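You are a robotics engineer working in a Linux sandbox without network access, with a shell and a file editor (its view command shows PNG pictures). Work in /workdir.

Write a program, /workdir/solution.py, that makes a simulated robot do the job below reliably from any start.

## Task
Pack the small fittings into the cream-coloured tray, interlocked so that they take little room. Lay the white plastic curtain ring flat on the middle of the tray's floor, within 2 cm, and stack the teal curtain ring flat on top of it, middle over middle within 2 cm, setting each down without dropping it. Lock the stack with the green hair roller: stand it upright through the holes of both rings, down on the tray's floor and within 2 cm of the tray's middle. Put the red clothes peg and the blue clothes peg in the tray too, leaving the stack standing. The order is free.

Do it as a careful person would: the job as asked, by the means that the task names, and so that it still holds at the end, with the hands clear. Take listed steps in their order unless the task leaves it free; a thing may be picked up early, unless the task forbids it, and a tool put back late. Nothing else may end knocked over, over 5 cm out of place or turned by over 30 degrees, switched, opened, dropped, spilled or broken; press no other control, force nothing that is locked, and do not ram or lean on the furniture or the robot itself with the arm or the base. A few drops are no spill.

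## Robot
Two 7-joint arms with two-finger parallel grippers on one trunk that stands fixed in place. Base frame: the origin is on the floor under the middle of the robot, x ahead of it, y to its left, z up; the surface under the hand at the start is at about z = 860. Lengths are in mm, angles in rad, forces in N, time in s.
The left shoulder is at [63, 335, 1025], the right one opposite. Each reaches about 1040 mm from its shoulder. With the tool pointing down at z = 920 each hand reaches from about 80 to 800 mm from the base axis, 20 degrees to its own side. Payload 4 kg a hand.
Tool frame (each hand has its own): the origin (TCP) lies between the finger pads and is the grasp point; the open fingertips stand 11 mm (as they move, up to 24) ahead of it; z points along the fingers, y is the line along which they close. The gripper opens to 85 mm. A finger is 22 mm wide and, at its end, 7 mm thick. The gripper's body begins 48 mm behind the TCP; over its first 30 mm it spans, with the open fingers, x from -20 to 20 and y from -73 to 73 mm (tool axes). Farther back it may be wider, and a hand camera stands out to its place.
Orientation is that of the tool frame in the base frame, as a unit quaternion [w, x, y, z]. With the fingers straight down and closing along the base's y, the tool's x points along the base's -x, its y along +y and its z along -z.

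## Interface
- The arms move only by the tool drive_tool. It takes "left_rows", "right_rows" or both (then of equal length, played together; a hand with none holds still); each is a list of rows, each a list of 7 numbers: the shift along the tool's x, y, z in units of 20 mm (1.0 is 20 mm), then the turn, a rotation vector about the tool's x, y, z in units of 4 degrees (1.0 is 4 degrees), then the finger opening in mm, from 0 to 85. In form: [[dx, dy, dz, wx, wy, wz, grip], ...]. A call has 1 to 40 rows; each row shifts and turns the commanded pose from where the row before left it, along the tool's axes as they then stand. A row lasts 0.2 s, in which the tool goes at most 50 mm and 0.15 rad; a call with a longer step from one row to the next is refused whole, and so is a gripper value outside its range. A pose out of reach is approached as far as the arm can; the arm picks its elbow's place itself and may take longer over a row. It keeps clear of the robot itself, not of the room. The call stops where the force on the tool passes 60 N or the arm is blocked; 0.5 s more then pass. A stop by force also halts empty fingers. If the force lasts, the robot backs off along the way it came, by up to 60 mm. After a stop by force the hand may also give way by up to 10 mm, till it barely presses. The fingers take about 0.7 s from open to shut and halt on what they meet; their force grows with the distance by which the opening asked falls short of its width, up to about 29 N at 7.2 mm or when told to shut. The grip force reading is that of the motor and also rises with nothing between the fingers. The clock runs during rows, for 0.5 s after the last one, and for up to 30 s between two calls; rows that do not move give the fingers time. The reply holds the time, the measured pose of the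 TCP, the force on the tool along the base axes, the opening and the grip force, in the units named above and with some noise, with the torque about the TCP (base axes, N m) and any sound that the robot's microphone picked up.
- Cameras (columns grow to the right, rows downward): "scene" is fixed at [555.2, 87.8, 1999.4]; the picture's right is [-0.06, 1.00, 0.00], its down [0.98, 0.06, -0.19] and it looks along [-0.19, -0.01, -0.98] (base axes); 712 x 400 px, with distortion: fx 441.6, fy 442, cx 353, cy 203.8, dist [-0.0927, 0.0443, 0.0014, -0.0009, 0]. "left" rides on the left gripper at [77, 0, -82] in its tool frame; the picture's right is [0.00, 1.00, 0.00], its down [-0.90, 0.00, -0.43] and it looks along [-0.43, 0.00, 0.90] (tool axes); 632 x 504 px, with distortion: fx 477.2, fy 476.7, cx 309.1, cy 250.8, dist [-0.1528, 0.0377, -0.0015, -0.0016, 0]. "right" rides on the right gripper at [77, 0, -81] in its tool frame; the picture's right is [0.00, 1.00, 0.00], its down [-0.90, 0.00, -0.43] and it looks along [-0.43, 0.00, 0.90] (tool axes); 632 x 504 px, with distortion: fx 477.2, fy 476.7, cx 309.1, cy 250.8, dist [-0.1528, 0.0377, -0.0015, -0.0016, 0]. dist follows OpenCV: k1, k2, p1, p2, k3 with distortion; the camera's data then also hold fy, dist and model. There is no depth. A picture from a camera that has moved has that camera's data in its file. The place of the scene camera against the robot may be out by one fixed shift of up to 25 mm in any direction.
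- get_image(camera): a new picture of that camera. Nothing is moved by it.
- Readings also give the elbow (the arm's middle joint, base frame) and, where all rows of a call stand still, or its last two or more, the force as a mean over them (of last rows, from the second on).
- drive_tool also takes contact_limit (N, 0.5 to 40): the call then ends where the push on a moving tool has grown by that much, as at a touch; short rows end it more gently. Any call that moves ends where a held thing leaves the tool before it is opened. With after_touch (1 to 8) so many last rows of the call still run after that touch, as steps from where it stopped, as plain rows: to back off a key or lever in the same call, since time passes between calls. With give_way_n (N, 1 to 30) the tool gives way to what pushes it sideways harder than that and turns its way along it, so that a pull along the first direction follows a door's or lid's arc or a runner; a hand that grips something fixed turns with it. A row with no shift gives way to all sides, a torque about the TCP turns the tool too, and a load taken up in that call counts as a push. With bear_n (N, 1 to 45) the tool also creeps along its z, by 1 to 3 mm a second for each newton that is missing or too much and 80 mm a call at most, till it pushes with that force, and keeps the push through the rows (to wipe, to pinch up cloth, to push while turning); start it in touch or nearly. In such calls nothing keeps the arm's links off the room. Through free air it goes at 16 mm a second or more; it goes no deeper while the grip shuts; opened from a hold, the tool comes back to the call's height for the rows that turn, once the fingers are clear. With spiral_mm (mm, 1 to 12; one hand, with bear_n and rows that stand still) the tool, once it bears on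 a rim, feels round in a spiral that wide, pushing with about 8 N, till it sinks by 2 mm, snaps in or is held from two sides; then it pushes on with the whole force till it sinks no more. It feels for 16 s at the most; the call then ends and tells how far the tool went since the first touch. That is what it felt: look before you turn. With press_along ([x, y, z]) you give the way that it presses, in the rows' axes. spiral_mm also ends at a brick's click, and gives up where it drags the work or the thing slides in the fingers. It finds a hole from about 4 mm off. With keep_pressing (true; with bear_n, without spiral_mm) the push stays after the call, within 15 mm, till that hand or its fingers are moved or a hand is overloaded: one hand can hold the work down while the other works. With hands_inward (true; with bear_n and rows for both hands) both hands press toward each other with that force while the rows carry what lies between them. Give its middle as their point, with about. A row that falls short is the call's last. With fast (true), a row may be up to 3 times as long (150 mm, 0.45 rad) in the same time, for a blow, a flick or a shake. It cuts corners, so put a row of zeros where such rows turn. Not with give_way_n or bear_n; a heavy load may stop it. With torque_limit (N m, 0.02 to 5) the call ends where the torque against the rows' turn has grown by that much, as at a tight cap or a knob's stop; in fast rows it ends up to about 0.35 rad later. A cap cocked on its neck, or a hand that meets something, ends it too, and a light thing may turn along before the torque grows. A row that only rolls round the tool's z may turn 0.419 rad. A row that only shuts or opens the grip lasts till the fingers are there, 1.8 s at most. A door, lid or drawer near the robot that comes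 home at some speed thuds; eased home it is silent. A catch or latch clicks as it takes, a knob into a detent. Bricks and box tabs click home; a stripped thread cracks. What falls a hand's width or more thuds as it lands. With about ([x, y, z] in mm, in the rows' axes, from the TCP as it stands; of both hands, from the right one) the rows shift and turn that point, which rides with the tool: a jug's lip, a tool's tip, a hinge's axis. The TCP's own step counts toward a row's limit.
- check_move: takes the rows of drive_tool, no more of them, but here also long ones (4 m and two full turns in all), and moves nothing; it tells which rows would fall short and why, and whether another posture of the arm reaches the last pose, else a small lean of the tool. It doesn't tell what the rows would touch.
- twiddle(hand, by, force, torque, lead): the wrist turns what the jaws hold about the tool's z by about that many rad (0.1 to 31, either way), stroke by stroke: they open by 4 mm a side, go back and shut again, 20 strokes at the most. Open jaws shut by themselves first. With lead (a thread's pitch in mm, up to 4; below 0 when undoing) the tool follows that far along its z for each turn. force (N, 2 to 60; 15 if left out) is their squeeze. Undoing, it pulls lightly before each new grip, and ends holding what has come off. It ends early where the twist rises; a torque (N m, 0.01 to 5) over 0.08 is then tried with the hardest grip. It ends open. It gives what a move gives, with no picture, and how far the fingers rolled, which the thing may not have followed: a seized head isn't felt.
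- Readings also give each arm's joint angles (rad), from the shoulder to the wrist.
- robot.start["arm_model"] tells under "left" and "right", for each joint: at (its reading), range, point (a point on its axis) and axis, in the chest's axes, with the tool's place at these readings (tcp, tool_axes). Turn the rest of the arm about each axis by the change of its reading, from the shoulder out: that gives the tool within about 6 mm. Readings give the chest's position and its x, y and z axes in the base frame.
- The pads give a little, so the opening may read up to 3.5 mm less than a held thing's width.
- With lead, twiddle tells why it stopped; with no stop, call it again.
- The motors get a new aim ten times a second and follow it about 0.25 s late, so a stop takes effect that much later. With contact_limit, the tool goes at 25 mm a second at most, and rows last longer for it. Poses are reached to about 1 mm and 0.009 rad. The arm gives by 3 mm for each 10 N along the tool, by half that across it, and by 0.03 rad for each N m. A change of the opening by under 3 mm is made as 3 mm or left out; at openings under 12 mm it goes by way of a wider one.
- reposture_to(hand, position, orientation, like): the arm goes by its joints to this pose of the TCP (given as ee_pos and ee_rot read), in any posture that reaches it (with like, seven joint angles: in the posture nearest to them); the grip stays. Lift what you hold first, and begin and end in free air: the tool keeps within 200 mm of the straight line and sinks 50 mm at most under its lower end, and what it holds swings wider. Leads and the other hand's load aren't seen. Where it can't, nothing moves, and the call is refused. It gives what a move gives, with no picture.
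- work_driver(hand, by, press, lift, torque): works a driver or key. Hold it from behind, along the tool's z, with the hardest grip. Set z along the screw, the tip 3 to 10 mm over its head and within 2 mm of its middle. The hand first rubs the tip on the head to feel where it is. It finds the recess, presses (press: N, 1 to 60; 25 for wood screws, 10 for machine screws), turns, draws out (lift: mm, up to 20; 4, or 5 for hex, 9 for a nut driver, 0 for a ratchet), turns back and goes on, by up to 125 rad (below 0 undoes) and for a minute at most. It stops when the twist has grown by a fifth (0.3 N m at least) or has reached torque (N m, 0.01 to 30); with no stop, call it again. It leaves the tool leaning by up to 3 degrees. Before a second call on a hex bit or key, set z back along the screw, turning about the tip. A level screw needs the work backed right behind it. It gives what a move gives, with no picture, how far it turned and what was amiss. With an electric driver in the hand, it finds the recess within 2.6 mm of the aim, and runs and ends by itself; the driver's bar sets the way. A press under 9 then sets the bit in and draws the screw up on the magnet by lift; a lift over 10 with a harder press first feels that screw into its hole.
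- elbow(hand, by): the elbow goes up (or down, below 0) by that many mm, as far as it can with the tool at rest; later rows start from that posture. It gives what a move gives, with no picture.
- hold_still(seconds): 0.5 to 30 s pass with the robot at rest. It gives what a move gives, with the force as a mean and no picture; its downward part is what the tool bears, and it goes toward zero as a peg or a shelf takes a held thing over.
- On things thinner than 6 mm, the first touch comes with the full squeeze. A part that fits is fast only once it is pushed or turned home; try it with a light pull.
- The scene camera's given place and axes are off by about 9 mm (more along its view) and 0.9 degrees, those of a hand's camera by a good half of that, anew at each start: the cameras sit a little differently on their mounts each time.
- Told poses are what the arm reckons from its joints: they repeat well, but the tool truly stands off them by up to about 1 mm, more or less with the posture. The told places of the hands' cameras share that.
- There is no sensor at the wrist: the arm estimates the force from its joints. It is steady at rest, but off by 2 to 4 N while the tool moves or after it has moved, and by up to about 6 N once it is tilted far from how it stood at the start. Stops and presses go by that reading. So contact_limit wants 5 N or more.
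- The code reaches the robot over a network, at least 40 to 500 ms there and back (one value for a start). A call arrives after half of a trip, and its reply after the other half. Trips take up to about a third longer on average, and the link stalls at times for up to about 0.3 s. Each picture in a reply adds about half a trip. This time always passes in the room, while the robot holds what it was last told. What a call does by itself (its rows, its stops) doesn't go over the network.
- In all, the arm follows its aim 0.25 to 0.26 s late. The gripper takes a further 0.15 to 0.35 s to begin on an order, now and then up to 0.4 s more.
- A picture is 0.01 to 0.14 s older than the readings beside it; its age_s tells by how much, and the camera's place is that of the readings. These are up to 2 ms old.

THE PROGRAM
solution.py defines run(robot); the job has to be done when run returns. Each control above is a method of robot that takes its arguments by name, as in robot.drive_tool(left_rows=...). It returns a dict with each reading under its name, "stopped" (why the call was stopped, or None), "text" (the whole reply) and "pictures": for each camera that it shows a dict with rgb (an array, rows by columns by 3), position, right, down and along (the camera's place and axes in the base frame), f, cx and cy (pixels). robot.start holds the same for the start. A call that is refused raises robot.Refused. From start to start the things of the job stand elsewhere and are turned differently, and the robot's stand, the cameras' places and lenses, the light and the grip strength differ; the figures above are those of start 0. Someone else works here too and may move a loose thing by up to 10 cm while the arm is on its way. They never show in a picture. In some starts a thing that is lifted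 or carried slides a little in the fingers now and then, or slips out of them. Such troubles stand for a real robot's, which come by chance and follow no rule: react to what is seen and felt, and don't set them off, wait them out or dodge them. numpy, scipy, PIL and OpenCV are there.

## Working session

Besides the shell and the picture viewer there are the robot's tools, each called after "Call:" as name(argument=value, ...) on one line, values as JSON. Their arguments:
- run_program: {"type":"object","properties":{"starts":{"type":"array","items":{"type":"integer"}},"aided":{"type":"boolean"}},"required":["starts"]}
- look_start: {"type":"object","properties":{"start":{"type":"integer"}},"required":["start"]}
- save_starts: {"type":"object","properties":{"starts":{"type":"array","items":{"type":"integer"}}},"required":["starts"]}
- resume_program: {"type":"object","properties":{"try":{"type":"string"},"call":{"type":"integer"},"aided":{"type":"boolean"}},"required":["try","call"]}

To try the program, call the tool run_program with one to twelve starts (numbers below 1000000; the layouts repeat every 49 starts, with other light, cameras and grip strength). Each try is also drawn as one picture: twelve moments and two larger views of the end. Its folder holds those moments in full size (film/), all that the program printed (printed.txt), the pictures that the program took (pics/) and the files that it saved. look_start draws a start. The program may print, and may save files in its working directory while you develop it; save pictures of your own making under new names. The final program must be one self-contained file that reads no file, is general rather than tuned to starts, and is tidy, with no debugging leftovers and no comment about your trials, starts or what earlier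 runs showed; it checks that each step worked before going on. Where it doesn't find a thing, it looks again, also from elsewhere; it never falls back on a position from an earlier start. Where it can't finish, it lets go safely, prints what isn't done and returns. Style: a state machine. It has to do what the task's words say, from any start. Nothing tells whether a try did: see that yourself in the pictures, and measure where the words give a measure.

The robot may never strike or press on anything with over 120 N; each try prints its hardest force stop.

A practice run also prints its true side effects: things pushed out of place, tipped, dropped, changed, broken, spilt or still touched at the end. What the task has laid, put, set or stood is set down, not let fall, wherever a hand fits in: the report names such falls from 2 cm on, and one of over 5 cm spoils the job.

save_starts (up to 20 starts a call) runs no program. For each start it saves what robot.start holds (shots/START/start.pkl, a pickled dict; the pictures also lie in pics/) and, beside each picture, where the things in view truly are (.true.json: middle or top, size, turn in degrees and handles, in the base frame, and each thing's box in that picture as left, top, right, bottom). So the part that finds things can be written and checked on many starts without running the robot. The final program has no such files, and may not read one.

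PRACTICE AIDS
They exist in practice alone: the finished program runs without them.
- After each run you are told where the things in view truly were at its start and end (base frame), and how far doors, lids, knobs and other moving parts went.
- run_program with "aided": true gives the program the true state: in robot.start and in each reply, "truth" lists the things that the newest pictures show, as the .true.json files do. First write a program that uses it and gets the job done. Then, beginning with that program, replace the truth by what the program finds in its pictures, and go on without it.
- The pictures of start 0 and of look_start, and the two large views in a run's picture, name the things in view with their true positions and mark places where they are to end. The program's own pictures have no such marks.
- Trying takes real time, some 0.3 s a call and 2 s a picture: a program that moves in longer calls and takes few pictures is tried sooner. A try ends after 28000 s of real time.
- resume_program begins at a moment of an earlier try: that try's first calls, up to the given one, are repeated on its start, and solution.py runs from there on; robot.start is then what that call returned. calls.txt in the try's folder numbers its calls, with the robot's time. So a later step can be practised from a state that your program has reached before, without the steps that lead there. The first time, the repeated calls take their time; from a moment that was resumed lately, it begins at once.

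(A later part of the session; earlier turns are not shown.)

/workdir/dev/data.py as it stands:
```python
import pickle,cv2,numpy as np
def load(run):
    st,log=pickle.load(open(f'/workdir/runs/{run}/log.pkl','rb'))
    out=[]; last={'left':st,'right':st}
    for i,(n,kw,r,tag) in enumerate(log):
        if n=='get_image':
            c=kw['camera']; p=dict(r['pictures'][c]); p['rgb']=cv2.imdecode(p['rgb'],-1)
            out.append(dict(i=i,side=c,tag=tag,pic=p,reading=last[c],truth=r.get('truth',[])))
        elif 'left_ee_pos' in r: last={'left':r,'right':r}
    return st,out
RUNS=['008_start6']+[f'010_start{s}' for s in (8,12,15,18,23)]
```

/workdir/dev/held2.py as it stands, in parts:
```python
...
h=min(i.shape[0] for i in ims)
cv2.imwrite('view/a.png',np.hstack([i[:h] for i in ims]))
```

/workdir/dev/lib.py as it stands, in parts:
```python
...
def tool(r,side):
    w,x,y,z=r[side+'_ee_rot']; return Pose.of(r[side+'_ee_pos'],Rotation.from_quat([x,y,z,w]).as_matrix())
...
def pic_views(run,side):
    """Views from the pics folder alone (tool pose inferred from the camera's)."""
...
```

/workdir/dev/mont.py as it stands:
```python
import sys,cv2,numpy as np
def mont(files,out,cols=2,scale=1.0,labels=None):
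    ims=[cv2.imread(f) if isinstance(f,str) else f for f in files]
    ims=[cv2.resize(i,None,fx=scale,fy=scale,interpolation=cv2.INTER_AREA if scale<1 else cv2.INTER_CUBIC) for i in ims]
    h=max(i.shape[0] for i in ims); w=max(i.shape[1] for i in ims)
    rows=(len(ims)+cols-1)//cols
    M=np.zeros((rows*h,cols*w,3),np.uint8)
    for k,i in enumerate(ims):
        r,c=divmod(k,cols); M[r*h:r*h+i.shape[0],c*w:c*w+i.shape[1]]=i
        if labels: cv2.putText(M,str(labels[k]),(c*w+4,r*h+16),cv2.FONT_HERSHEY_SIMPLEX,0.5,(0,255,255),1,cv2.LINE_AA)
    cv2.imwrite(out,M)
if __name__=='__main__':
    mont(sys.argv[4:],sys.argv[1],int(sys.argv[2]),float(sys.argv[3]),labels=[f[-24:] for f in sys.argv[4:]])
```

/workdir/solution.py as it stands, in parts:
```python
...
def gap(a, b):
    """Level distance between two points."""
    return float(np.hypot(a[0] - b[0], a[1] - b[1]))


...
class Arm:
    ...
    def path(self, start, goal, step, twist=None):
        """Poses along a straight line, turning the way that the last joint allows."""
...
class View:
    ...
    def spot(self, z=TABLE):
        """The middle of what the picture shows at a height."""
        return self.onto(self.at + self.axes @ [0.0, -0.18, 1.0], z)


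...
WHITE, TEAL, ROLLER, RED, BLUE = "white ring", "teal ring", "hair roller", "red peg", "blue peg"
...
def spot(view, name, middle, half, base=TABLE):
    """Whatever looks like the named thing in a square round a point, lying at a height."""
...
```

```bash
cd /workdir; touch runs/026_start30/AIDED runs/026_start6/AIDED; for s in 6 30; do echo == $s; grep -E '\] (grasp|width|placing|set down|trouble|tray|try|pinch) ' runs/026_start$s/debug.txt | sed -E 's/ +/ /g; s/ s[0-9.]+>/>/g' | cut -c1-120; done
cat > dev/t.py <<'E'
from lib import *
st,o=load('026_start6'); last=None
for d in o:
    T=[t for t in d['truth'] if t['name']=='sorting tray' and 'top' in t]
    if T and T[0]['top']!=last: last=T[0]['top']; print(d['i'],d['tag'],last,T[0]['yaw'])
E
dev/py dev/t.py
```

```text
== 6
[47] tray <tray [447.3 -44.4 864. ] y36> missing=teal ring
[57] grasp <blue peg [ 399.3 -377.3 867. ] y157> ([ 387.3 -372.2 887.3] y157 p0 r0) o30 room41
[61] width 12.00
[62] placing <blue peg [414.5 1.1 870. ] y216> ([403.8 -6.7 890.9] y-144 p0 r0) o22 room5
[71] set down 1.20 12.00
[81] tray <tray [447.3 -44.1 864. ] y36> <blue peg [414.8 1.8 870. ] y-144> missing=teal ring
[92] grasp <white ring [ 318.9 -444.9 866. ] y72> ([ 318.9 -444.9 883.3] y132 p0 r0) o64 room65
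[96] width 46.80
[97] placing <white ring [447.3 -44.1 870. ] y100> ([447.5 -44.1 888. ] y160 p0 r0) o56 room15
[106] set down -0.20 46.80
[116] tray <tray [447.6 -44.5 864. ] y36> <blue peg [415.2 2.8 870. ] y-144> <white ring [446.9 -43.1 870. ] y100> missi
[161] tray <tray [447.5 -44.4 864. ] y36> <blue peg [416.1 1.3 870. ] y-143> <white ring [447.6 -43. 870. ] y100> 
[176] grasp <teal ring [672.5 75.7 866. ] y214> ([672.5 75.7 883.3] y34 p0 r0) o64 room30
[180] width 46.80
[181] placing <teal ring [447.6 -43. 882. ] y220> ([447.9 -42.8 898.8] y40 p0 r0) o56 room11
[193] set down 0.40 46.80
[203] tray <tray [447. -46.1 864. ] y36> <blue peg [418.2 1.5 870. ] y-143> <white ring [446.9 -44.9 870. ] y100> <teal 
[207] pinch 46.80 [ 0.5 0.3 -0.8] 3.17
[213] pinch 46.80 [ 0.1 0.3 -1. ] 16.88
[219] pinch 46.80 [-0. 0.1 -1.6] 12.18
[230] tray <tray [447.3 -47.2 864. ] y36> <blue peg [415.3 -0.9 870. ] y-143> <white ring [447.3 -45.2 870. ] y220> <tea
[240] grasp <hair roller [281. 236. 891.] y10> ([281. 236. 923.9] y-110 p0 r0) o42 room683
[244] width 28.00
[248] grasp <hair roller [281.9 235.4 891. ] y40> ([281.9 235.4 923.9] y-80 p0 r0) o42 room682
[252] width 24.40
[253] placing <hair roller [448.5 -45.1 895. ] y400> ([448.5 -44.9 927.7] y-80 p0 r0) o33 room44
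[266] try [0. 0.] [ 0. -0.6 1.2]
[276] tray <tray [447.2 -47.9 864. ] y36> <hair roller [448. -46.6 895. ] y392> <blue peg [416.5 -1.2 870. ] y-143> <whi
[292] grasp <red peg [ 333.3 -574.1 867. ] y60> ([ 341.6 -559.6 888.8] y-120 p-10 r0) o30 room2
[296] width 12.00
[297] placing <red peg [479.9 -93.3 870. ] y36> ([494. -83.2 891.4] y-144 p-10 r0) o22 room0
[305] set down 0.80 12.00
[315] tray <tray [447.2 -45.6 864. ] y36> <hair roller [447.5 -45.3 895. ] y393> <red peg [480.5 -94.4 870. ] y34> <blue
== 30
[48] tray <tray [309.2 -86.5 864. ] y91> 
[58] grasp <blue peg [ 353. -270.6 867. ] y-168> ([ 340.3 -273.4 887.3] y-168 p0 r0) o30 room43
[62] width 11.90
[63] placing <blue peg [253.2 -87.6 870. ] y271> ([ 253.5 -100.9 890.8] y-89 p0 r0) o22 room5
[71] set down 1.10 11.90
[81] tray <tray [309.1 -86.5 864. ] y91> <blue peg [252.9 -88.4 870. ] y272> 
[92] grasp <white ring [ 270.7 -571. 866. ] y180> ([ 270.7 -571. 883.3] y180 p0 r0) o64 room29
[96] width 46.90
[97] placing <white ring [309.1 -86.5 870. ] y320> ([308.6 -86. 887.4] y-40 p0 r0) o56 room13
[106] set down 0.10 46.90
[116] tray <tray [309.8 -86.3 864. ] y91> <blue peg [254.4 -87.5 870. ] y272> <white ring [310. -86.2 870. ] y320> 
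[129] grasp <teal ring [396. 178.7 866. ] y225> ([396. 178.7 883.3] y105 p0 r0) o64 room33
[133] width 0.00
[135] trouble the grip reads 0.0 mm
[144] tray <tray [306.9 -87.9 864. ] y91> <blue peg [251.1 -85.7 870. ] y273> <white ring [306.8 -86.6 870. ] y320> 
[163] grasp <teal ring [386.9 270.3 866. ] y227> ([386.9 270.3 883.3] y167 p0 r0) o64 room795
[167] width 46.90
[168] placing <teal ring [306.8 -86.6 882. ] y560> ([307.3 -87. 899.6] y140 p0 r0) o56 room18
[181] set down 0.30 46.90
[191] tray <tray [306.9 -87.8 864. ] y91> <teal ring [305.6 -87.4 882. ] y199> <blue peg [249.5 -85.1 870. ] y273> <whit
[195] pinch 46.90 [0.4 0.6 0.1] 4.71
[201] pinch 46.90 [ 0.8 0.5 -0.3] 12.50
[207] pinch 46.90 [ 0.4 0.6 -1.3] 16.66
[217] tray <tray [306.9 -87.4 864. ] y91> <teal ring [305.5 -86.1 882. ] y198> <blue peg [250.2 -88.6 870. ] y271> <whit
[228] grasp <hair roller [299.1 106.4 891. ] y-5> ([299.1 106.4 923.9] y-125 p0 r0) o42 room18
[232] width 24.50
[233] placing <hair roller [305.5 -86.1 895. ] y318> ([305.8 -85.9 928.1] y-162 p0 r0) o33 room45
[249] try [0. 0.] [0.1 0.1 0.6]
[259] tray <tray [306.9 -87.4 864. ] y91> <teal ring [306.8 -85.2 882. ] y198> <hair roller [306.6 -85. 895. ] y326> <bl
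[274] grasp <red peg [ 386.8 -602.3 867. ] y323> ([ 389.6 -598.5 881.1] y-127 p-20 r0) o85 room34
[278] width 72.10
[279] placing <red peg [362.9 -86.6 870. ] y271> ([368. -86.5 885.4] y-179 p-20 r0) o81 room4
[286] set down 1.10 72.10
[296] tray <tray [309.9 -86.5 864. ] y91> <teal ring [307.8 -85.9 882. ] y17> <hair roller [308.3 -85.1 895. ] y326> <re
11 ('SURVEY', None) [447.0, -45.0, 864.0] -144.0
225 ('CHECK', 'hair roller') [447.0, -47.0, 864.0] -144.0
```

View /workdir/runs/026_start6/film.png

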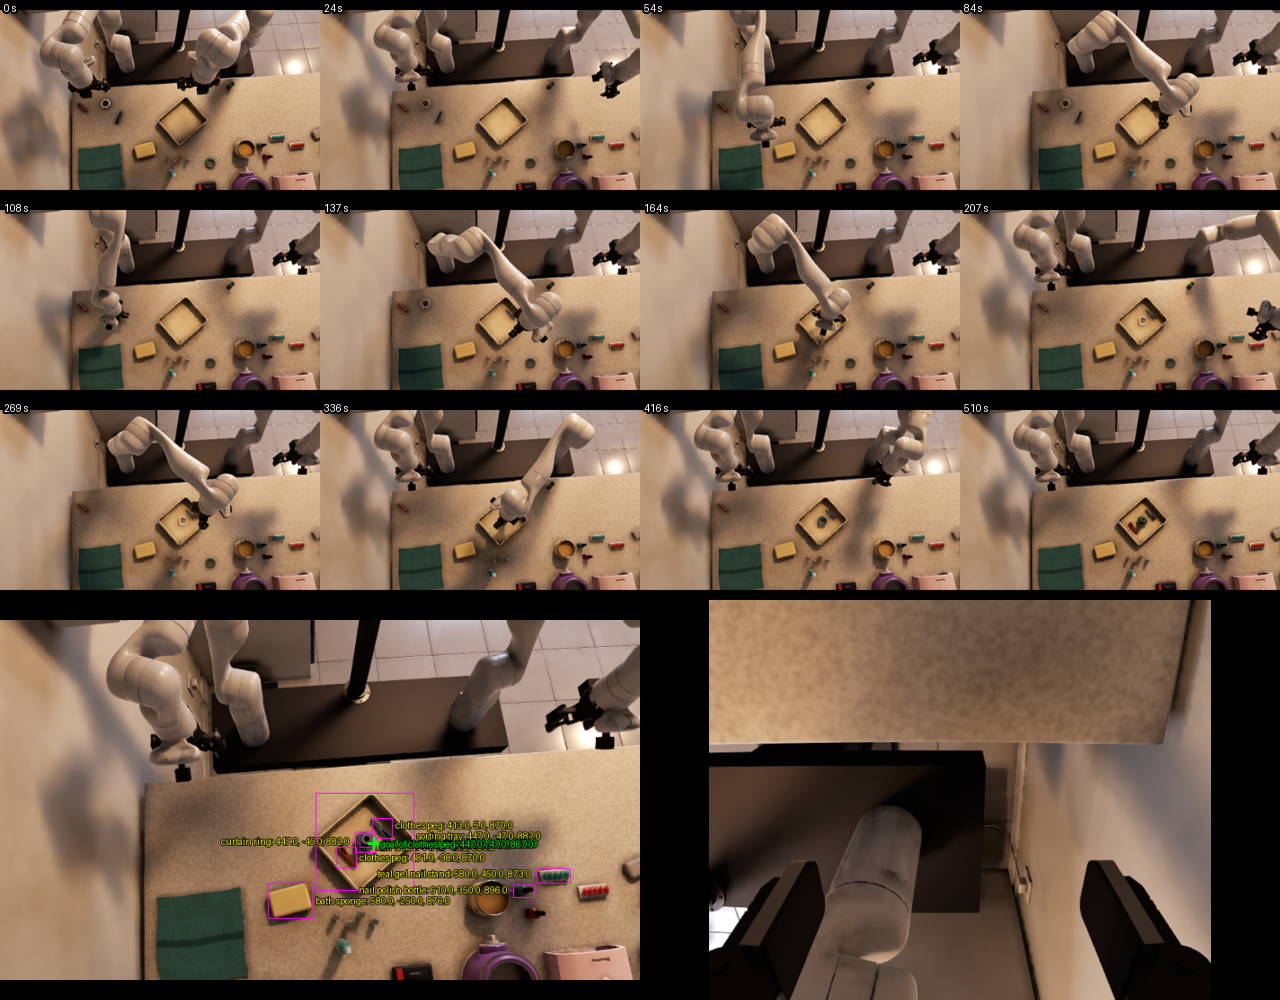

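```bash
cd /workdir; python3 - <<'E'
f='src/10_head.py'
s=open(f).read()
print(s[:700])
E
dev/final.sh; cp solution.py dev/final_v2.py; grep -n '#' solution.py | cut -c1-150
```

```text
"""Pack two curtain rings, a hair roller and two clothes pegs into a tray.

The pegs go to the two ends of the tray first, then the rings are stacked in its
middle and the roller is stood through them.  Everything is found with the hand
cameras.  The state machine (Packer, at the end) runs

    UNFOLD > SURVEY > CHECK > CHOOSE > INSPECT > GRASP > PLACE or INSERT > CHECK ...

till CHECK has seen all in place, and goes through RECOVER when a step fails.
Lengths are in mm and angles in degrees, in the robot's base frame.
"""
from copy import copy
from dataclasses import dataclass, replace
from enum import Enum, auto
from functools import cached_property
from itertools import combinations, produ
1791 solution.py
unused local relief cost
unused local relief cost
unused def survey
unused def check
unused def choose
unused def inspect
unused def insert
unused def stand_up
unused def put_aside
unused def recover
unused def finish
64:# ---------------------------------------------------------------- moving the arms
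68:TWIST_MARGIN = 25.0           # kept from the last joint's ends
69:ROW_TURN = 8.0                # the most that one row turns
70:TOUCH = 6.0                   # N
221:        # Over long moves the readings correct what drift there is in the told pose.
261:# ---------------------------------------------------------------- the hand cameras
422:# ---------------------------------------------------------------- finding the things
428:# Each colour against the table's, as log(green / red) + i log(blue / green).
573:# Outlines are traced along lines that cross them, and fitted with a circle.
705:# The tray is known by its light rim.
769:# What stands in the hands' way.
815:# ---------------------------------------------------------------- what is known of the table
817:TABLE_FRONT = 180.0           # nothing lies nearer to the robot than this
818:TABLE_BACK = 500.0            # tall things stand only beyond this
819:NEAREST_WALL = -590.0         # the y to reckon with till the wall on the right has been seen
820:CABINET = (85.0, 112.0)       # the most x of the cabinet on that wall, and its depth
821:TAPERED = 0.97                # a peg's least score when it shows its taper
827:    return np.array([[-11, 11, half + 7.5, tip, tip - 7],                   # fingertips
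828:                     [-12, 12, half + 14, tip - 7, tip - 42],               # fingers
829:                     [-20, 20, half + 30, tip - 43, tip - 58],              # knuckles
831:                     [-46, 46, 73, -78, -230],                              # body and wrist
832:                     [40, 115, 65, -60, -135],                              # camera
833:                     [-85, 85, 85, -250, -360]])                            # last arm joint
867:        self.missing = set(TINTS)           # never seen, or no longer where last seen
868:        self.dropped = set()                # these may lie any way up
869:        self.refuted = []                   # sightings that a closer look or a grip did not bear out
983:# ---------------------------------------------------------------- hands and grasps
985:CRUISE = TABLE + 260          # an empty hand clears everything on the table at this height
986:CARRY = TABLE + 90            # a carried thing's underside clears all low things at this height
988:CAMERA = np.array([77.0, 0.0, -82.0])   # in the tool's frame
991:SLANT = 55.0                  # the lean at which a lying roller is taken to be stood up
997:    height: float           # of the thing
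998:    width: float            # between the pads
999:    widths: tuple           # the least and the most that a good grip reads
1000:    openings: tuple         # on the way down, the best first
1001:    tips: float = 2.0       # height of the fingertips over its underside
1002:    aheads: tuple = (0,)    # places from its middle along its heading
1032:BY_THE_ENDS = Grip(PEG_HEIGHT, PEG_LENGTH, (66.0, 76.0), (OPEN,))    # for a peg that lies along the wall
1068:        self.eye = None                     # a view in the tool's frame, to tell what a pose would show
1205:# ---------------------------------------------------------------- the job
1207:PEG_PLACE = 56.0              # from the tray's middle toward its ends
1208:# Two rounds of hand poses (x, y outward, yaw) from which the cameras cover the table.
1212:FAILED_FIT = (ValueError, IndexError, cv2.error)    # raised where a picture gives a fit nothing to go by
1239:        self.name = None                    # the thing in work
1240:        self.in_the_way = False             # it has to leave the tray before the packing goes on
1241:        self.held = None                    # its grasp, as it was made
1242:        self.laid = set()                   # the things that were set down in the tray
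1243:        self.felt = []                      # headings and widths of the grips on the roller
1244:        self.failed = []                    # tool poses that did not work
1262:    # What is done, and where things belong.
1302:    # Planning.
1398:    # Steps that the states share.
1569:    # The states.
```

Call:
run_program(starts=[40,41,42,43,44])

```text
start 40: the program ran to its end; ended at 431 s after 279 calls; force stops 0; side effects: none; picture: runs/027_start40/film.png
truly, at the start (base frame, mm): curtain ring middle [501.0, -66.0, 866.0], turned -127.0 degrees; sorting tray top [324.0, 66.0, 864.0], turned -104.0 degrees; curtain ring middle [655.0, 435.0, 866.0], turned 169.0 degrees; hair roller middle [330.0, 268.0, 891.0], turned 81.0 degrees; clothes peg middle [265.0, -407.0, 866.0], turned -39.0 degrees; sorting tray middle [324.0, 66.0, 882.0], turned -104.0 degrees; clothes peg middle [283.0, -206.0, 866.0], turned -33.0 degrees; peg jaw middle [289.0, -200.0, 866.0], turned to -0.0 degrees (shut 0.0, open 18.0); wax tin middle [620.0, 250.0, 895.0], turned -90.0 degrees; rechargeable battery middle [630.0, 135.0, 885.0], turned -90.0 degrees; rechargeable battery middle [650.0, 167.0, 885.0], turned -90.0 degrees; rechargeable battery middle [630.0, 71.0, 885.0], turned -90.0 degrees; rechargeable battery middle [650.0, 103.0, 885.0], turned -90.0 degrees; nail polish bottle middle [610.0, 350.0, 896.0], turned -70.0 degrees; bath sponge middle [580.0, -250.0, 876.0]; wax warmer dial middle [723.0, 240.0, 903.0], turned to 0.0 degrees (shut 0.0, open 240.0)
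truly, at the end (base frame, mm): curtain ring middle [322.0, 68.0, 870.0], turned -61.0 degrees; sorting tray top [324.0, 66.0, 864.0], turned -104.0 degrees; curtain ring middle [322.0, 68.0, 882.0], turned 120.0 degrees; hair roller middle [322.0, 68.0, 895.0], turned 60.0 degrees; clothes peg middle [274.0, 81.0, 870.0], turned 74.0 degrees; sorting tray middle [324.0, 66.0, 882.0], turned -104.0 degrees; clothes peg middle [382.0, 53.0, 870.0], turned 76.0 degrees; teal gel nail stand middle [580.0, 450.0, 873.0], turned -90.0 degrees; peg jaw middle [267.0, 85.0, 870.0], turned to -0.0 degrees (shut 0.0, open 18.0); nail polish bottle middle [610.0, 350.0, 896.0], turned -70.0 degrees; bath sponge middle [580.0, -250.0, 876.0]
truly, parts that move: peg jaw turns from 0 (shut) to 18 (open) degrees: -0 at the start, -0 to -0 on the way, -0 at the end; wax warmer dial turns from 0 (shut) to 240 (open) degrees: 0 at the start, 0 to 0 on the way, 0 at the end; peg jaw turns from 0 (shut) to 18 (open) degrees: -0 at the start, -0 to -0 on the way, -0 at the end; peg jaw turns from 0 (shut) to 18 (open) degrees: -0 at the start, -0 to -0 on the way, -0 at the end; water flosser switch turns from 0 (shut) to 20 (open) degrees: -0 at the start, -0 to -0 on the way, -0 at the end; peg jaw turns from 0 (shut) to 18 (open) degrees: -0 at the start, -0 to -0 on the way, -0 at the end; peg jaw turns from 0 (shut) to 18 (open) degrees: -0 at the start, -0 to -0 on the way, -0 at the end; peg jaw turns from 0 (shut) to 18 (open) degrees: -0 at the start, -0 to -0 on the way, -0 at the end
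Done: the stack is locked and both pegs are in the tray.

start 41: the program ran to its end; ended at 485 s after 295 calls; force stops 0; side effects: none; picture: runs/027_start41/film.png
truly, at the start (base frame, mm): curtain ring middle [544.0, -294.0, 866.0], turned 148.0 degrees; sorting tray top [452.0, -68.0, 864.0], turned 112.0 degrees; curtain ring middle [640.0, 158.0, 866.0], turned -160.0 degrees; hair roller middle [614.0, 88.0, 891.0], turned 95.0 degrees; clothes peg middle [311.0, -383.0, 866.0], turned -31.0 degrees; sorting tray middle [452.0, -68.0, 882.0], turned 112.0 degrees; clothes peg middle [378.0, -470.0, 866.0], turned -13.0 degrees; wax tin middle [670.0, 250.0, 895.0], turned -90.0 degrees; peg jaw middle [317.0, -377.0, 866.0], turned to -0.0 degrees (shut 0.0, open 18.0); rechargeable battery middle [700.0, -70.0, 885.0], turned -90.0 degrees; rechargeable battery middle [680.0, -102.0, 885.0], turned -90.0 degrees; rechargeable battery middle [700.0, -134.0, 885.0], turned -90.0 degrees; peg jaw middle [382.0, -463.0, 866.0], turned to -0.0 degrees (shut 0.0, open 18.0); rechargeable battery middle [680.0, -166.0, 885.0], turned -90.0 degrees; electric toothbrush middle [750.0, -130.0, 971.0], turned -90.0 degrees; nail polish bottle middle [660.0, 350.0, 896.0], turned -70.0 degrees
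truly, at the end (base frame, mm): curtain ring middle [451.0, -67.0, 870.0], turned -179.0 degrees; sorting tray top [452.0, -68.0, 864.0], turned 112.0 degrees; curtain ring middle [451.0, -67.0, 882.0], turned -178.0 degrees; hair roller middle [451.0, -67.0, 895.0], turned 62.0 degrees; clothes peg middle [499.0, -49.0, 870.0], turned -70.0 degrees; sorting tray middle [452.0, -68.0, 882.0], turned 112.0 degrees; clothes peg middle [402.0, -85.0, 870.0], turned 112.0 degrees; peg jaw middle [394.0, -86.0, 870.0], turned to -0.0 degrees (shut 0.0, open 18.0); teal gel nail stand middle [630.0, 450.0, 873.0], turned -90.0 degrees
truly, parts that move: peg jaw turns from 0 (shut) to 18 (open) degrees: -0 at the start, -0 to -0 on the way, -0 at the end; peg jaw turns from 0 (shut) to 18 (open) degrees: -0 at the start, -0 to -0 on the way, -0 at the end; wax warmer dial turns from 0 (shut) to 240 (open) degrees: 0 at the start, 0 to 0 on the way, 0 at the end; peg jaw turns from 0 (shut) to 18 (open) degrees: -0 at the start, -0 to -0 on the way, -0 at the end; battery charger switch turns from 0 (shut) to 20 (open) degrees: 0 at the start, 0 to 0 on the way, 0 at the end; peg jaw turns from 0 (shut) to 18 (open) degrees: -0 at the start, -0 to -0 on the way, -0 at the end; peg jaw turns from 0 (shut) to 18 (open) degrees: -0 at the start, -0 to -0 on the way, -0 at the end; peg jaw turns from 0 (shut) to 18 (open) degrees: -0 at the start, -0 to -0 on the way, -0 at the end
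grasp, blue peg: the grip reads 0.0 mm
Done: the stack is locked and both pegs are in the tray.

start 42: the program ran to its end; ended at 447 s after 285 calls; force stops 0; side effects: none; picture: runs/027_start42/film.png
truly, at the start (base frame, mm): curtain ring middle [373.0, -400.0, 866.0], turned 169.0 degrees; sorting tray top [364.0, -56.0, 864.0], turned -31.0 degrees; curtain ring middle [528.0, 131.0, 866.0], turned 42.0 degrees; hair roller middle [469.0, 268.0, 891.0], turned 180.0 degrees; clothes peg middle [320.0, -294.0, 866.0], turned -49.0 degrees; sorting tray middle [364.0, -56.0, 882.0], turned -31.0 degrees; clothes peg middle [249.0, -321.0, 866.0], turned 58.0 degrees; rechargeable battery middle [580.0, 31.0, 885.0], turned -90.0 degrees; rechargeable battery middle [600.0, 63.0, 885.0], turned -90.0 degrees; rechargeable battery middle [600.0, -1.0, 885.0], turned -90.0 degrees; rechargeable battery middle [580.0, -33.0, 885.0], turned -90.0 degrees; peg jaw middle [327.0, -290.0, 866.0], turned to -0.0 degrees (shut 0.0, open 18.0); electric toothbrush middle [650.0, -130.0, 971.0], turned -90.0 degrees; peg jaw middle [243.0, -315.0, 866.0], turned to -0.0 degrees (shut 0.0, open 18.0); wax tin middle [570.0, 250.0, 895.0], turned -90.0 degrees; bath sponge middle [530.0, -250.0, 876.0]
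truly, at the end (base frame, mm): curtain ring middle [365.0, -56.0, 870.0], turned -141.0 degrees; sorting tray top [364.0, -56.0, 864.0], turned -31.0 degrees; curtain ring middle [365.0, -56.0, 882.0], turned 39.0 degrees; hair roller middle [365.0, -55.0, 895.0], turned 159.0 degrees; clothes peg middle [333.0, -109.0, 870.0], turned -31.0 degrees; sorting tray middle [364.0, -56.0, 882.0], turned -31.0 degrees; clothes peg middle [393.0, -5.0, 870.0], turned 150.0 degrees; teal gel nail stand middle [530.0, 450.0, 873.0], turned -90.0 degrees; nail polish bottle middle [560.0, 350.0, 896.0], turned -70.0 degrees; bath sponge middle [530.0, -250.0, 876.0]; peg jaw middle [339.0, -103.0, 870.0], turned to -0.0 degrees (shut 0.0, open 18.0); wax tin middle [570.0, 250.0, 895.0], turned -90.0 degrees; red gel nail stand middle [580.0, 550.0, 873.0], turned -90.0 degrees; glass cloth middle [602.0, -482.0, 863.0], its own corners [[484.0, -376.0, 863.0], [494.0, -593.0, 863.0], [713.0, -584.0, 863.0], [704.0, -367.0, 863.0]], 100% lying open; nail polish bottle middle [620.0, 370.0, 896.0], turned -90.0 degrees
truly, parts that move: peg jaw turns from 0 (shut) to 18 (open) degrees: -0 at the start, -0 to -0 on the way, -0 at the end; peg jaw turns from 0 (shut) to 18 (open) degrees: -0 at the start, -0 to -0 on the way, -0 at the end; wax warmer dial turns from 0 (shut) to 240 (open) degrees: 0 at the start, 0 to 0 on the way, 0 at the end; nail lamp start button slides from 0 (shut) to 3 (open) mm: -0 at the start, -0 to -0 on the way, -0 at the end; water flosser switch turns from 0 (shut) to 20 (open) degrees: -0 at the start, -0 to -0 on the way, -0 at the end; peg jaw turns from 0 (shut) to 18 (open) degrees: -0 at the start, -0 to -0 on the way, -0 at the end;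 peg jaw turns from 0 (shut) to 18 (open) degrees: -0 at the start, -0 to -0 on the way, -0 at the end; battery charger switch turns from 0 (shut) to 20 (open) degrees: 0 at the start, 0 to 0 on the way, 0 at the end
grasp, red peg: the grip reads 0.0 mm
Done: the stack is locked and both pegs are in the tray.

start 43: the program ran to its end; ended at 575 s after 368 calls; force stops 0; side effects: none; picture: runs/027_start43/film.png
truly, at the start (base frame, mm): curtain ring middle [402.0, -33.0, 866.0], turned -13.0 degrees; sorting tray top [388.0, 154.0, 864.0], turned 11.0 degrees; curtain ring middle [382.0, 589.0, 866.0], turned -95.0 degrees; hair roller middle [393.0, 423.0, 891.0], turned -33.0 degrees; clothes peg middle [451.0, -286.0, 866.0], turned 122.0 degrees; sorting tray middle [388.0, 154.0, 882.0], turned 11.0 degrees; clothes peg middle [300.0, -195.0, 866.0], turned 116.0 degrees; peg jaw middle [292.0, -197.0, 866.0], turned to -0.0 degrees (shut 0.0, open 18.0); peg jaw middle [443.0, -288.0, 866.0], turned to -0.0 degrees (shut 0.0, open 18.0); bath sponge middle [580.0, -200.0, 876.0]; electric toothbrush middle [700.0, -80.0, 971.0], turned -90.0 degrees; rechargeable battery middle [630.0, 125.0, 885.0], turned -90.0 degrees; wax tin middle [620.0, 300.0, 895.0], turned -90.0 degrees; rechargeable battery middle [650.0, 157.0, 885.0], turned -90.0 degrees; nail polish bottle middle [610.0, 400.0, 896.0], turned -70.0 degrees; rechargeable battery middle [630.0, 189.0, 885.0], turned -90.0 degrees
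truly, at the end (base frame, mm): curtain ring middle [389.0, 152.0, 870.0], turned 1.0 degrees; sorting tray top [388.0, 154.0, 864.0], turned 11.0 degrees; curtain ring middle [389.0, 152.0, 882.0], turned -178.0 degrees; hair roller middle [389.0, 152.0, 895.0], turned -58.0 degrees; clothes peg middle [378.0, 215.0, 870.0], turned -167.0 degrees; sorting tray middle [388.0, 154.0, 882.0], turned 11.0 degrees; clothes peg middle [399.0, 103.0, 870.0], turned -168.0 degrees; peg jaw middle [378.0, 206.0, 870.0], turned to -0.0 degrees (shut 0.0, open 18.0); teal gel nail stand middle [580.0, 500.0, 873.0], turned -90.0 degrees; nail polish bottle middle [610.0, 400.0, 896.0], turned -70.0 degrees; peg jaw middle [398.0, 95.0, 870.0], turned to -0.0 degrees (shut 0.0, open 18.0); wax tin middle [620.0, 300.0, 895.0], turned -90.0 degrees
truly, parts that move: peg jaw turns from 0 (shut) to 18 (open) degrees: -0 at the start, -0 to -0 on the way, -0 at the end; peg jaw turns from 0 (shut) to 18 (open) degrees: -0 at the start, -0 to -0 on the way, -0 at the end; wax warmer dial turns from 0 (shut) to 240 (open) degrees: 0 at the start, 0 to 0 on the way, 0 at the end; peg jaw turns from 0 (shut) to 18 (open) degrees: -0 at the start, -0 to -0 on the way, -0 at the end; water flosser switch turns from 0 (shut) to 20 (open) degrees: -0 at the start, -0 to -0 on the way, -0 at the end; peg jaw turns from 0 (shut) to 18 (open) degrees: -0 at the start, -0 to -0 on the way, -0 at the end; peg jaw turns from 0 (shut) to 18 (open) degrees: -0 at the start, -0 to -0 on the way, -0 at the end; peg jaw turns from 0 (shut) to 18 (open) degrees: -0 at the start, -0 to -0 on the way, -0 at the end
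grasp, red peg: the fingers met something on the way down
Done: the stack is locked and both pegs are in the tray.

start 44: the program ran to its end; ended at 472 s after 295 calls; force stops 0; side effects: none; picture: runs/027_start44/film.png
truly, at the start (base frame, mm): curtain ring middle [463.0, -384.0, 866.0], turned 81.0 degrees; sorting tray top [299.0, -3.0, 864.0], turned 5.0 degrees; curtain ring middle [373.0, 462.0, 866.0], turned -121.0 degrees; hair roller middle [459.0, 394.0, 891.0], turned 118.0 degrees; clothes peg middle [351.0, -322.0, 866.0], turned 140.0 degrees; sorting tray middle [299.0, -3.0, 882.0], turned 5.0 degrees; clothes peg middle [466.0, -248.0, 866.0], turned 46.0 degrees; peg jaw middle [462.0, -241.0, 866.0], turned to -0.0 degrees (shut 0.0, open 18.0); bath sponge middle [580.0, -250.0, 876.0]; peg jaw middle [344.0, -327.0, 866.0], turned to -0.0 degrees (shut 0.0, open 18.0); rechargeable battery middle [591.0, 88.0, 885.0], turned -90.0 degrees; rechargeable battery middle [611.0, 120.0, 885.0], turned -90.0 degrees; wax tin middle [620.0, 250.0, 895.0], turned -90.0 degrees; rechargeable battery middle [611.0, 56.0, 885.0], turned -90.0 degrees; rechargeable battery middle [591.0, 24.0, 885.0], turned -90.0 degrees; electric toothbrush middle [700.0, -130.0, 971.0], turned -90.0 degrees
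truly, at the end (base frame, mm): curtain ring middle [302.0, -2.0, 870.0], turned 139.0 degrees; sorting tray top [299.0, -3.0, 864.0], turned 5.0 degrees; curtain ring middle [302.0, -1.0, 882.0], turned 139.0 degrees; hair roller middle [302.0, -1.0, 895.0], turned 78.0 degrees; clothes peg middle [305.0, -53.0, 870.0], turned -174.0 degrees; sorting tray middle [299.0, -3.0, 882.0], turned 5.0 degrees; clothes peg middle [296.0, 49.0, 870.0], turned 4.0 degrees; teal gel nail stand middle [580.0, 450.0, 873.0], turned -90.0 degrees; nail polish bottle middle [610.0, 350.0, 896.0], turned -70.0 degrees; bath sponge middle [580.0, -250.0, 876.0]; peg jaw middle [303.0, -61.0, 870.0], turned to -0.0 degrees (shut 0.0, open 18.0); peg jaw middle [297.0, 58.0, 870.0], turned to -0.0 degrees (shut 0.0, open 18.0)
truly, parts that move: peg jaw turns from 0 (shut) to 18 (open) degrees: -0 at the start, -0 to -0 on the way, -0 at the end; peg jaw turns from 0 (shut) to 18 (open) degrees: -0 at the start, -0 to -0 on the way, -0 at the end; wax warmer dial turns from 0 (shut) to 240 (open) degrees: 0 at the start, 0 to 0 on the way, 0 at the end; peg jaw turns from 0 (shut) to 18 (open) degrees: -0 at the start, -0 to -0 on the way, -0 at the end; water flosser switch turns from 0 (shut) to 20 (open) degrees: -0 at the start, -0 to -0 on the way, -0 at the end; peg jaw turns from 0 (shut) to 18 (open) degrees: -0 at the start, -0 to -0 on the way, -0 at the end; peg jaw turns from 0 (shut) to 18 (open) degrees: -0 at the start, -0 to -0 on the way, -0 at the end; peg jaw turns from 0 (shut) to 18 (open) degrees: -0 at the start, -0 to -0 on the way, -0 at the end
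grasp, white ring: the grip reads 0.0 mm
Done: the stack is locked and both pegs are in the tray.
```

Call:
run_program(starts=[45,46,47,48,79])

```text
start 45: the program ran to its end; ended at 428 s after 257 calls; force stops 0; side effects: none; picture: runs/028_start45/film.png
truly, at the start (base frame, mm): curtain ring middle [274.0, -178.0, 866.0], turned -144.0 degrees; sorting tray top [351.0, 77.0, 864.0], turned 1.0 degrees; curtain ring middle [280.0, 389.0, 866.0], turned -113.0 degrees; hair roller middle [444.0, 354.0, 891.0], turned 121.0 degrees; clothes peg middle [446.0, -146.0, 866.0], turned -143.0 degrees; sorting tray middle [351.0, 77.0, 882.0], turned 1.0 degrees; clothes peg middle [579.0, -222.0, 866.0], turned 18.0 degrees; peg jaw middle [450.0, -153.0, 866.0], turned to -0.0 degrees (shut 0.0, open 18.0); peg jaw middle [579.0, -214.0, 866.0], turned to -0.0 degrees (shut 0.0, open 18.0); rechargeable battery middle [630.0, 34.0, 885.0], turned -90.0 degrees; rechargeable battery middle [630.0, 98.0, 885.0], turned -90.0 degrees; electric toothbrush middle [700.0, -180.0, 971.0], turned -90.0 degrees; rechargeable battery middle [650.0, 66.0, 885.0], turned -90.0 degrees; bath sponge middle [580.0, -300.0, 876.0]; wax tin middle [620.0, 200.0, 895.0], turned -90.0 degrees
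truly, at the end (base frame, mm): curtain ring middle [349.0, 78.0, 870.0], turned -120.0 degrees; sorting tray top [351.0, 77.0, 864.0], turned 1.0 degrees; curtain ring middle [349.0, 78.0, 882.0], turned -180.0 degrees; hair roller middle [349.0, 78.0, 895.0], turned 60.0 degrees; clothes peg middle [355.0, 26.0, 870.0], turned -178.0 degrees; sorting tray middle [351.0, 77.0, 882.0], turned 1.0 degrees; clothes peg middle [349.0, 128.0, 870.0], turned 1.0 degrees; peg jaw middle [350.0, 136.0, 870.0], turned to -0.0 degrees (shut 0.0, open 18.0); teal gel nail stand middle [580.0, 400.0, 873.0], turned -90.0 degrees; bath sponge middle [580.0, -300.0, 876.0]; nail polish bottle middle [610.0, 300.0, 896.0], turned -70.0 degrees
truly, parts that move: peg jaw turns from 0 (shut) to 18 (open) degrees: -0 at the start, -0 to -0 on the way, -0 at the end; peg jaw turns from 0 (shut) to 18 (open) degrees: -0 at the start, -0 to -0 on the way, -0 at the end; peg jaw turns from 0 (shut) to 18 (open) degrees: -0 at the start, -0 to -0 on the way, -0 at the end; wax warmer dial turns from 0 (shut) to 240 (open) degrees: 0 at the start, 0 to 0 on the way, 0 at the end; water flosser switch turns from 0 (shut) to 20 (open) degrees: -0 at the start, -0 to -0 on the way, -0 at the end; battery charger switch turns from 0 (shut) to 20 (open) degrees: 0 at the start, 0 to 0 on the way, 0 at the end; peg jaw turns from 0 (shut) to 18 (open) degrees: -0 at the start, -0 to -0 on the way, -0 at the end; peg jaw turns from 0 (shut) to 18 (open) degrees: -0 at the start, -0 to -0 on the way, -0 at the end
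Done: the stack is locked and both pegs are in the tray.

start 46: the program ran to its end; ended at 429 s after 269 calls; force stops 0; side effects: none; picture: runs/028_start46/film.png
truly, at the start (base frame, mm): curtain ring middle [490.0, -443.0, 866.0], turned 126.0 degrees; sorting tray top [432.0, -15.0, 864.0], turned 177.0 degrees; curtain ring middle [265.0, 91.0, 866.0], turned -3.0 degrees; hair roller middle [546.0, 236.0, 891.0], turned 36.0 degrees; clothes peg middle [325.0, -591.0, 866.0], turned 106.0 degrees; sorting tray middle [432.0, -15.0, 882.0], turned 177.0 degrees; clothes peg middle [310.0, -23.0, 866.0], turned -106.0 degrees; rechargeable battery middle [630.0, -11.0, 885.0], turned -90.0 degrees; rechargeable battery middle [650.0, 21.0, 885.0], turned -90.0 degrees; rechargeable battery middle [650.0, -43.0, 885.0], turned -90.0 degrees; rechargeable battery middle [630.0, -75.0, 885.0], turned -90.0 degrees; electric toothbrush middle [700.0, -130.0, 971.0], turned -90.0 degrees; wax tin middle [620.0, 250.0, 895.0], turned -90.0 degrees; battery charger switch middle [782.0, 6.0, 880.0], turned to 0.0 degrees (shut 0.0, open 20.0); wax warmer dial middle [723.0, 240.0, 903.0], turned to 0.0 degrees (shut 0.0, open 240.0); peg jaw middle [317.0, -27.0, 866.0], turned to -0.0 degrees (shut 0.0, open 18.0)
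truly, at the end (base frame, mm): curtain ring middle [431.0, -15.0, 870.0], turned 180.0 degrees; sorting tray top [432.0, -15.0, 864.0], turned 177.0 degrees; curtain ring middle [431.0, -15.0, 882.0], turned 0.0 degrees; hair roller middle [431.0, -15.0, 895.0], turned 0.0 degrees; clothes peg middle [426.0, -65.0, 870.0], turned 179.0 degrees; sorting tray middle [432.0, -15.0, 882.0], turned 177.0 degrees; clothes peg middle [433.0, 38.0, 870.0], turned -3.0 degrees; teal gel nail stand middle [580.0, 450.0, 873.0], turned -90.0 degrees; nail polish bottle middle [610.0, 350.0, 896.0], turned -70.0 degrees; bath sponge middle [580.0, -250.0, 876.0]
truly, parts that move: battery charger switch turns from 0 (shut) to 20 (open) degrees: 0 at the start, 0 to 0 on the way, 0 at the end; wax warmer dial turns from 0 (shut) to 240 (open) degrees: 0 at the start, 0 to 0 on the way, 0 at the end; peg jaw turns from 0 (shut) to 18 (open) degrees: -0 at the start, -0 to -0 on the way, -0 at the end; peg jaw turns from 0 (shut) to 18 (open) degrees: -0 at the start, -0 to -0 on the way, -0 at the end; peg jaw turns from 0 (shut) to 18 (open) degrees: -0 at the start, -0 to -0 on the way, -0 at the end; water flosser switch turns from 0 (shut) to 20 (open) degrees: -0 at the start, -0 to -0 on the way, -0 at the end; peg jaw turns from 0 (shut) to 18 (open) degrees: -0 at the start, -0 to -0 on the way, -0 at the end; peg jaw turns from 0 (shut) to 18 (open) degrees: -0 at the start, -0 to -0 on the way, -0 at the end
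Done: the stack is locked and both pegs are in the tray.

start 47: the program ran to its end; ended at 558 s after 279 calls; force stops 0; side effects: none; picture: runs/028_start47/film.png
truly, at the start (base frame, mm): curtain ring middle [325.0, -418.0, 866.0], turned -127.0 degrees; sorting tray top [470.0, 52.0, 864.0], turned 69.0 degrees; curtain ring middle [688.0, 129.0, 866.0], turned 45.0 degrees; hair roller middle [533.0, 418.0, 891.0], turned 98.0 degrees; clothes peg middle [533.0, -179.0, 866.0], turned 19.0 degrees; sorting tray middle [470.0, 52.0, 882.0], turned 69.0 degrees; clothes peg middle [547.0, -355.0, 866.0], turned -75.0 degrees; wax tin middle [670.0, 250.0, 895.0], turned -90.0 degrees; rechargeable battery middle [680.0, 17.0, 885.0], turned -90.0 degrees; rechargeable battery middle [700.0, 49.0, 885.0], turned -90.0 degrees; peg jaw middle [533.0, -171.0, 866.0], turned to -0.0 degrees (shut 0.0, open 18.0); rechargeable battery middle [700.0, -15.0, 885.0], turned -90.0 degrees; rechargeable battery middle [680.0, -47.0, 885.0], turned -90.0 degrees; peg jaw middle [555.0, -355.0, 866.0], turned to -0.0 degrees (shut 0.0, open 18.0); nail polish bottle middle [660.0, 350.0, 896.0], turned -70.0 degrees; bath sponge middle [630.0, -250.0, 876.0]
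truly, at the end (base frame, mm): curtain ring middle [472.0, 51.0, 870.0], turned -100.0 degrees; sorting tray top [470.0, 52.0, 864.0], turned 69.0 degrees; curtain ring middle [472.0, 51.0, 882.0], turned 20.0 degrees; hair roller middle [472.0, 51.0, 895.0], turned 80.0 degrees; clothes peg middle [421.0, 69.0, 870.0], turned 68.0 degrees; sorting tray middle [470.0, 52.0, 882.0], turned 69.0 degrees; clothes peg middle [518.0, 33.0, 870.0], turned -110.0 degrees; teal gel nail stand middle [630.0, 450.0, 873.0], turned -90.0 degrees
truly, parts that move: peg jaw turns from 0 (shut) to 18 (open) degrees: -0 at the start, -0 to -0 on the way, -0 at the end; peg jaw turns from 0 (shut) to 18 (open) degrees: -0 at the start, -0 to -0 on the way, -0 at the end; wax warmer dial turns from 0 (shut) to 240 (open) degrees: 0 at the start, 0 to 0 on the way, 0 at the end; peg jaw turns from 0 (shut) to 18 (open) degrees: -0 at the start, -0 to -0 on the way, -0 at the end; water flosser switch turns from 0 (shut) to 20 (open) degrees: -0 at the start, -0 to -0 on the way, -0 at the end; battery charger switch turns from 0 (shut) to 20 (open) degrees: 0 at the start, 0 to 0 on the way, 0 at the end; peg jaw turns from 0 (shut) to 18 (open) degrees: -0 at the start, -0 to -0 on the way, -0 at the end; peg jaw turns from 0 (shut) to 18 (open) degrees: -0 at the start, -0 to -0 on the way, -0 at the end
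Done: the stack is locked and both pegs are in the tray.

start 48: the program ran to its end; ended at 454 s after 277 calls; force stops 0; side effects: none; picture: runs/028_start48/film.png
truly, at the start (base frame, mm): curtain ring middle [524.0, -66.0, 866.0], turned -180.0 degrees; sorting tray top [401.0, 247.0, 864.0], turned -72.0 degrees; curtain ring middle [398.0, 433.0, 866.0], turned -49.0 degrees; hair roller middle [312.0, 496.0, 891.0], turned 166.0 degrees; clothes peg middle [577.0, -160.0, 866.0], turned -176.0 degrees; sorting tray middle [401.0, 247.0, 882.0], turned -72.0 degrees; clothes peg middle [319.0, -17.0, 866.0], turned -71.0 degrees; teal gel nail stand middle [580.0, 450.0, 873.0], turned -90.0 degrees; peg jaw middle [327.0, -16.0, 866.0], turned to -0.0 degrees (shut 0.0, open 18.0); nail polish bottle middle [610.0, 350.0, 896.0], turned -70.0 degrees; nail polish bottle middle [670.0, 370.0, 896.0], turned -90.0 degrees; red gel nail stand middle [630.0, 550.0, 873.0], turned -90.0 degrees; wax tin middle [620.0, 250.0, 895.0], turned -90.0 degrees; peg jaw middle [575.0, -168.0, 866.0], turned to -0.0 degrees (shut 0.0, open 18.0); pumice stone middle [580.0, 690.0, 872.0], turned -75.0 degrees; rechargeable battery middle [666.0, 24.0, 885.0], turned -90.0 degrees
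truly, at the end (base frame, mm): curtain ring middle [399.0, 248.0, 870.0], turned -161.0 degrees; sorting tray top [401.0, 247.0, 864.0], turned -72.0 degrees; curtain ring middle [398.0, 248.0, 882.0], turned -101.0 degrees; hair roller middle [398.0, 248.0, 895.0], turned 139.0 degrees; clothes peg middle [449.0, 263.0, 870.0], turned -72.0 degrees; sorting tray middle [401.0, 247.0, 882.0], turned -72.0 degrees; clothes peg middle [342.0, 226.0, 870.0], turned -73.0 degrees; peg jaw middle [351.0, 227.0, 870.0], turned to -0.0 degrees (shut 0.0, open 18.0); peg jaw middle [457.0, 264.0, 870.0], turned to -0.0 degrees (shut 0.0, open 18.0); teal gel nail stand middle [580.0, 450.0, 873.0], turned -90.0 degrees; nail polish bottle middle [610.0, 350.0, 896.0], turned -70.0 degrees; bath sponge middle [580.0, -250.0, 876.0]
truly, parts that move: peg jaw turns from 0 (shut) to 18 (open) degrees: -0 at the start, -0 to -0 on the way, -0 at the end; peg jaw turns from 0 (shut) to 18 (open) degrees: -0 at the start, -0 to -0 on the way, -0 at the end; peg jaw turns from 0 (shut) to 18 (open) degrees: -0 at the start, -0 to -0 on the way, -0 at the end; wax warmer dial turns from 0 (shut) to 240 (open) degrees: 0 at the start, 0 to 0 on the way, 0 at the end; water flosser switch turns from 0 (shut) to 20 (open) degrees: -0 at the start, -0 to -0 on the way, -0 at the end; battery charger switch turns from 0 (shut) to 20 (open) degrees: 0 at the start, 0 to 0 on the way, 0 at the end; peg jaw turns from 0 (shut) to 18 (open) degrees: -0 at the start, -0 to -0 on the way, -0 at the end; peg jaw turns from 0 (shut) to 18 (open) degrees: -0 at the start, -0 to -0 on the way, -0 at the end
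Done: the stack is locked and both pegs are in the tray.

start 79: the program ran to its end; ended at 423 s after 261 calls; force stops 0; side effects: none; picture: runs/028_start79/film.png
truly, at the start (base frame, mm): curtain ring middle [270.0, -570.0, 866.0], turned 180.0 degrees; sorting tray top [309.0, -88.0, 864.0], turned -89.0 degrees; curtain ring middle [397.0, 179.0, 866.0], turned -135.0 degrees; hair roller middle [300.0, 107.0, 891.0], turned 107.0 degrees; clothes peg middle [382.0, -606.0, 866.0], turned -37.0 degrees; sorting tray middle [309.0, -88.0, 882.0], turned -89.0 degrees; clothes peg middle [352.0, -266.0, 866.0], turned -168.0 degrees; peg jaw middle [389.0, -600.0, 866.0], turned to -0.0 degrees (shut 0.0, open 18.0); peg jaw middle [352.0, -274.0, 866.0], turned to -0.0 degrees (shut 0.0, open 18.0); bath sponge middle [580.0, -300.0, 876.0]; glass cloth middle [652.0, -532.0, 863.0], its own corners [[534.0, -426.0, 863.0], [544.0, -643.0, 863.0], [763.0, -634.0, 863.0], [754.0, -417.0, 863.0]], 100% lying open; rechargeable battery middle [630.0, -149.0, 885.0], turned -90.0 degrees; rechargeable battery middle [650.0, -117.0, 885.0], turned -90.0 degrees
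truly, at the end (base frame, mm): curtain ring middle [306.0, -88.0, 870.0], turned -40.0 degrees; sorting tray top [310.0, -91.0, 864.0], turned -89.0 degrees; curtain ring middle [306.0, -88.0, 882.0], turned -160.0 degrees; hair roller middle [305.0, -88.0, 895.0], turned 80.0 degrees; clothes peg middle [369.0, -89.0, 870.0], turned 91.0 degrees; sorting tray middle [310.0, -91.0, 882.0], turned -89.0 degrees; clothes peg middle [249.0, -90.0, 870.0], turned -88.0 degrees; teal gel nail stand middle [580.0, 400.0, 873.0], turned -90.0 degrees; peg jaw middle [257.0, -91.0, 870.0], turned to -0.0 degrees (shut 0.0, open 18.0); bath sponge middle [580.0, -300.0, 876.0]; peg jaw middle [361.0, -88.0, 870.0], turned to -0.0 degrees (shut 0.0, open 18.0); nail polish bottle middle [610.0, 300.0, 896.0], turned -70.0 degrees
truly, parts that move: peg jaw turns from 0 (shut) to 18 (open) degrees: -0 at the start, -0 to -0 on the way, -0 at the end; peg jaw turns from 0 (shut) to 18 (open) degrees: -0 at the start, -0 to -0 on the way, -0 at the end; wax warmer dial turns from 0 (shut) to 240 (open) degrees: 0 at the start, 0 to 0 on the way, 0 at the end; peg jaw turns from 0 (shut) to 18 (open) degrees: -0 at the start, -0 to -0 on the way, -0 at the end; water flosser switch turns from 0 (shut) to 20 (open) degrees: -0 at the start, -0 to -0 on the way, -0 at the end; peg jaw turns from 0 (shut) to 18 (open) degrees: -0 at the start, -0 to -0 on the way, -0 at the end; peg jaw turns from 0 (shut) to 18 (open) degrees: -0 at the start, -0 to -0 on the way, -0 at the end; peg jaw turns from 0 (shut) to 18 (open) degrees: -0 at the start, -0 to -0 on the way, -0 at the end
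Done: the stack is locked and both pegs are in the tray.
```

```bash
cd /workdir; cmp solution.py dev/final_v2.py && cmp solution.py runs/028_start79/solution.py && echo same
cat > dev/t.py <<'E'
from lib import *
import os,json
runs=[f'027_start{s}' for s in range(40,45)]+[f'028_start{s}' for s in (45,46,47,48,79)]
ims=[]
for r in runs:
    f=sorted((f for f in glob.glob(f'runs/{r}/pics/*.png') if 'scene' not in f),key=lambda f:int(os.path.basename(f).split('_')[0]))[-1]
    im=cv2.resize(cv2.imread(f),(316,252)); cv2.putText(im,r[4:],(5,18),0,.6,(255,255,255),2); ims.append(im)
cv2.imwrite('view/a.png',np.vstack([np.hstack(ims[:5]),np.hstack(ims[5:])]))
for r,name in (('027_start41',BLUE),('027_start42',RED),('027_start43',RED),('027_start44',WHITE)):
    V=pic_views(r,'right'); last=None; out=[]
    for v in V[:40]:
        f=[t for t in spot(v,name,v.spot(),250) if t.at[0]>180 and (name==WHITE and t.score>.25 or t.score>.97)]
        if f and (last is None or gap(f[0].at,last)>6): last=f[0].at; out.append(f'{v.n[:3]}:{last[:2].round()}')
        if v.tool.at[2]<1050: out.append(f'({v.n[:3]} low)')
    print(r,name,*out)
E
dev/py dev/t.py
```

```text
same
027_start41 blue peg 033:[ 379. -466.] (070 low) (112 low) 133:[ 428. -415.] (148 low) 170:[398. -89.] (185 low)
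027_start42 red peg 038:[ 324. -293.] (070 low) 092:[ 314. -343.] (107 low) 131:[ 334. -108.] (147 low) (184 low)
027_start43 red peg 039:[ 446. -287.] (075 low) 103:[ 419. -240.] (120 low) (214 low)
027_start44 white ring 033:[ 462. -385.] (072 low) (111 low) (147 low) 168:[ 445. -313.] (182 low) 204:[299.  -3.]
```

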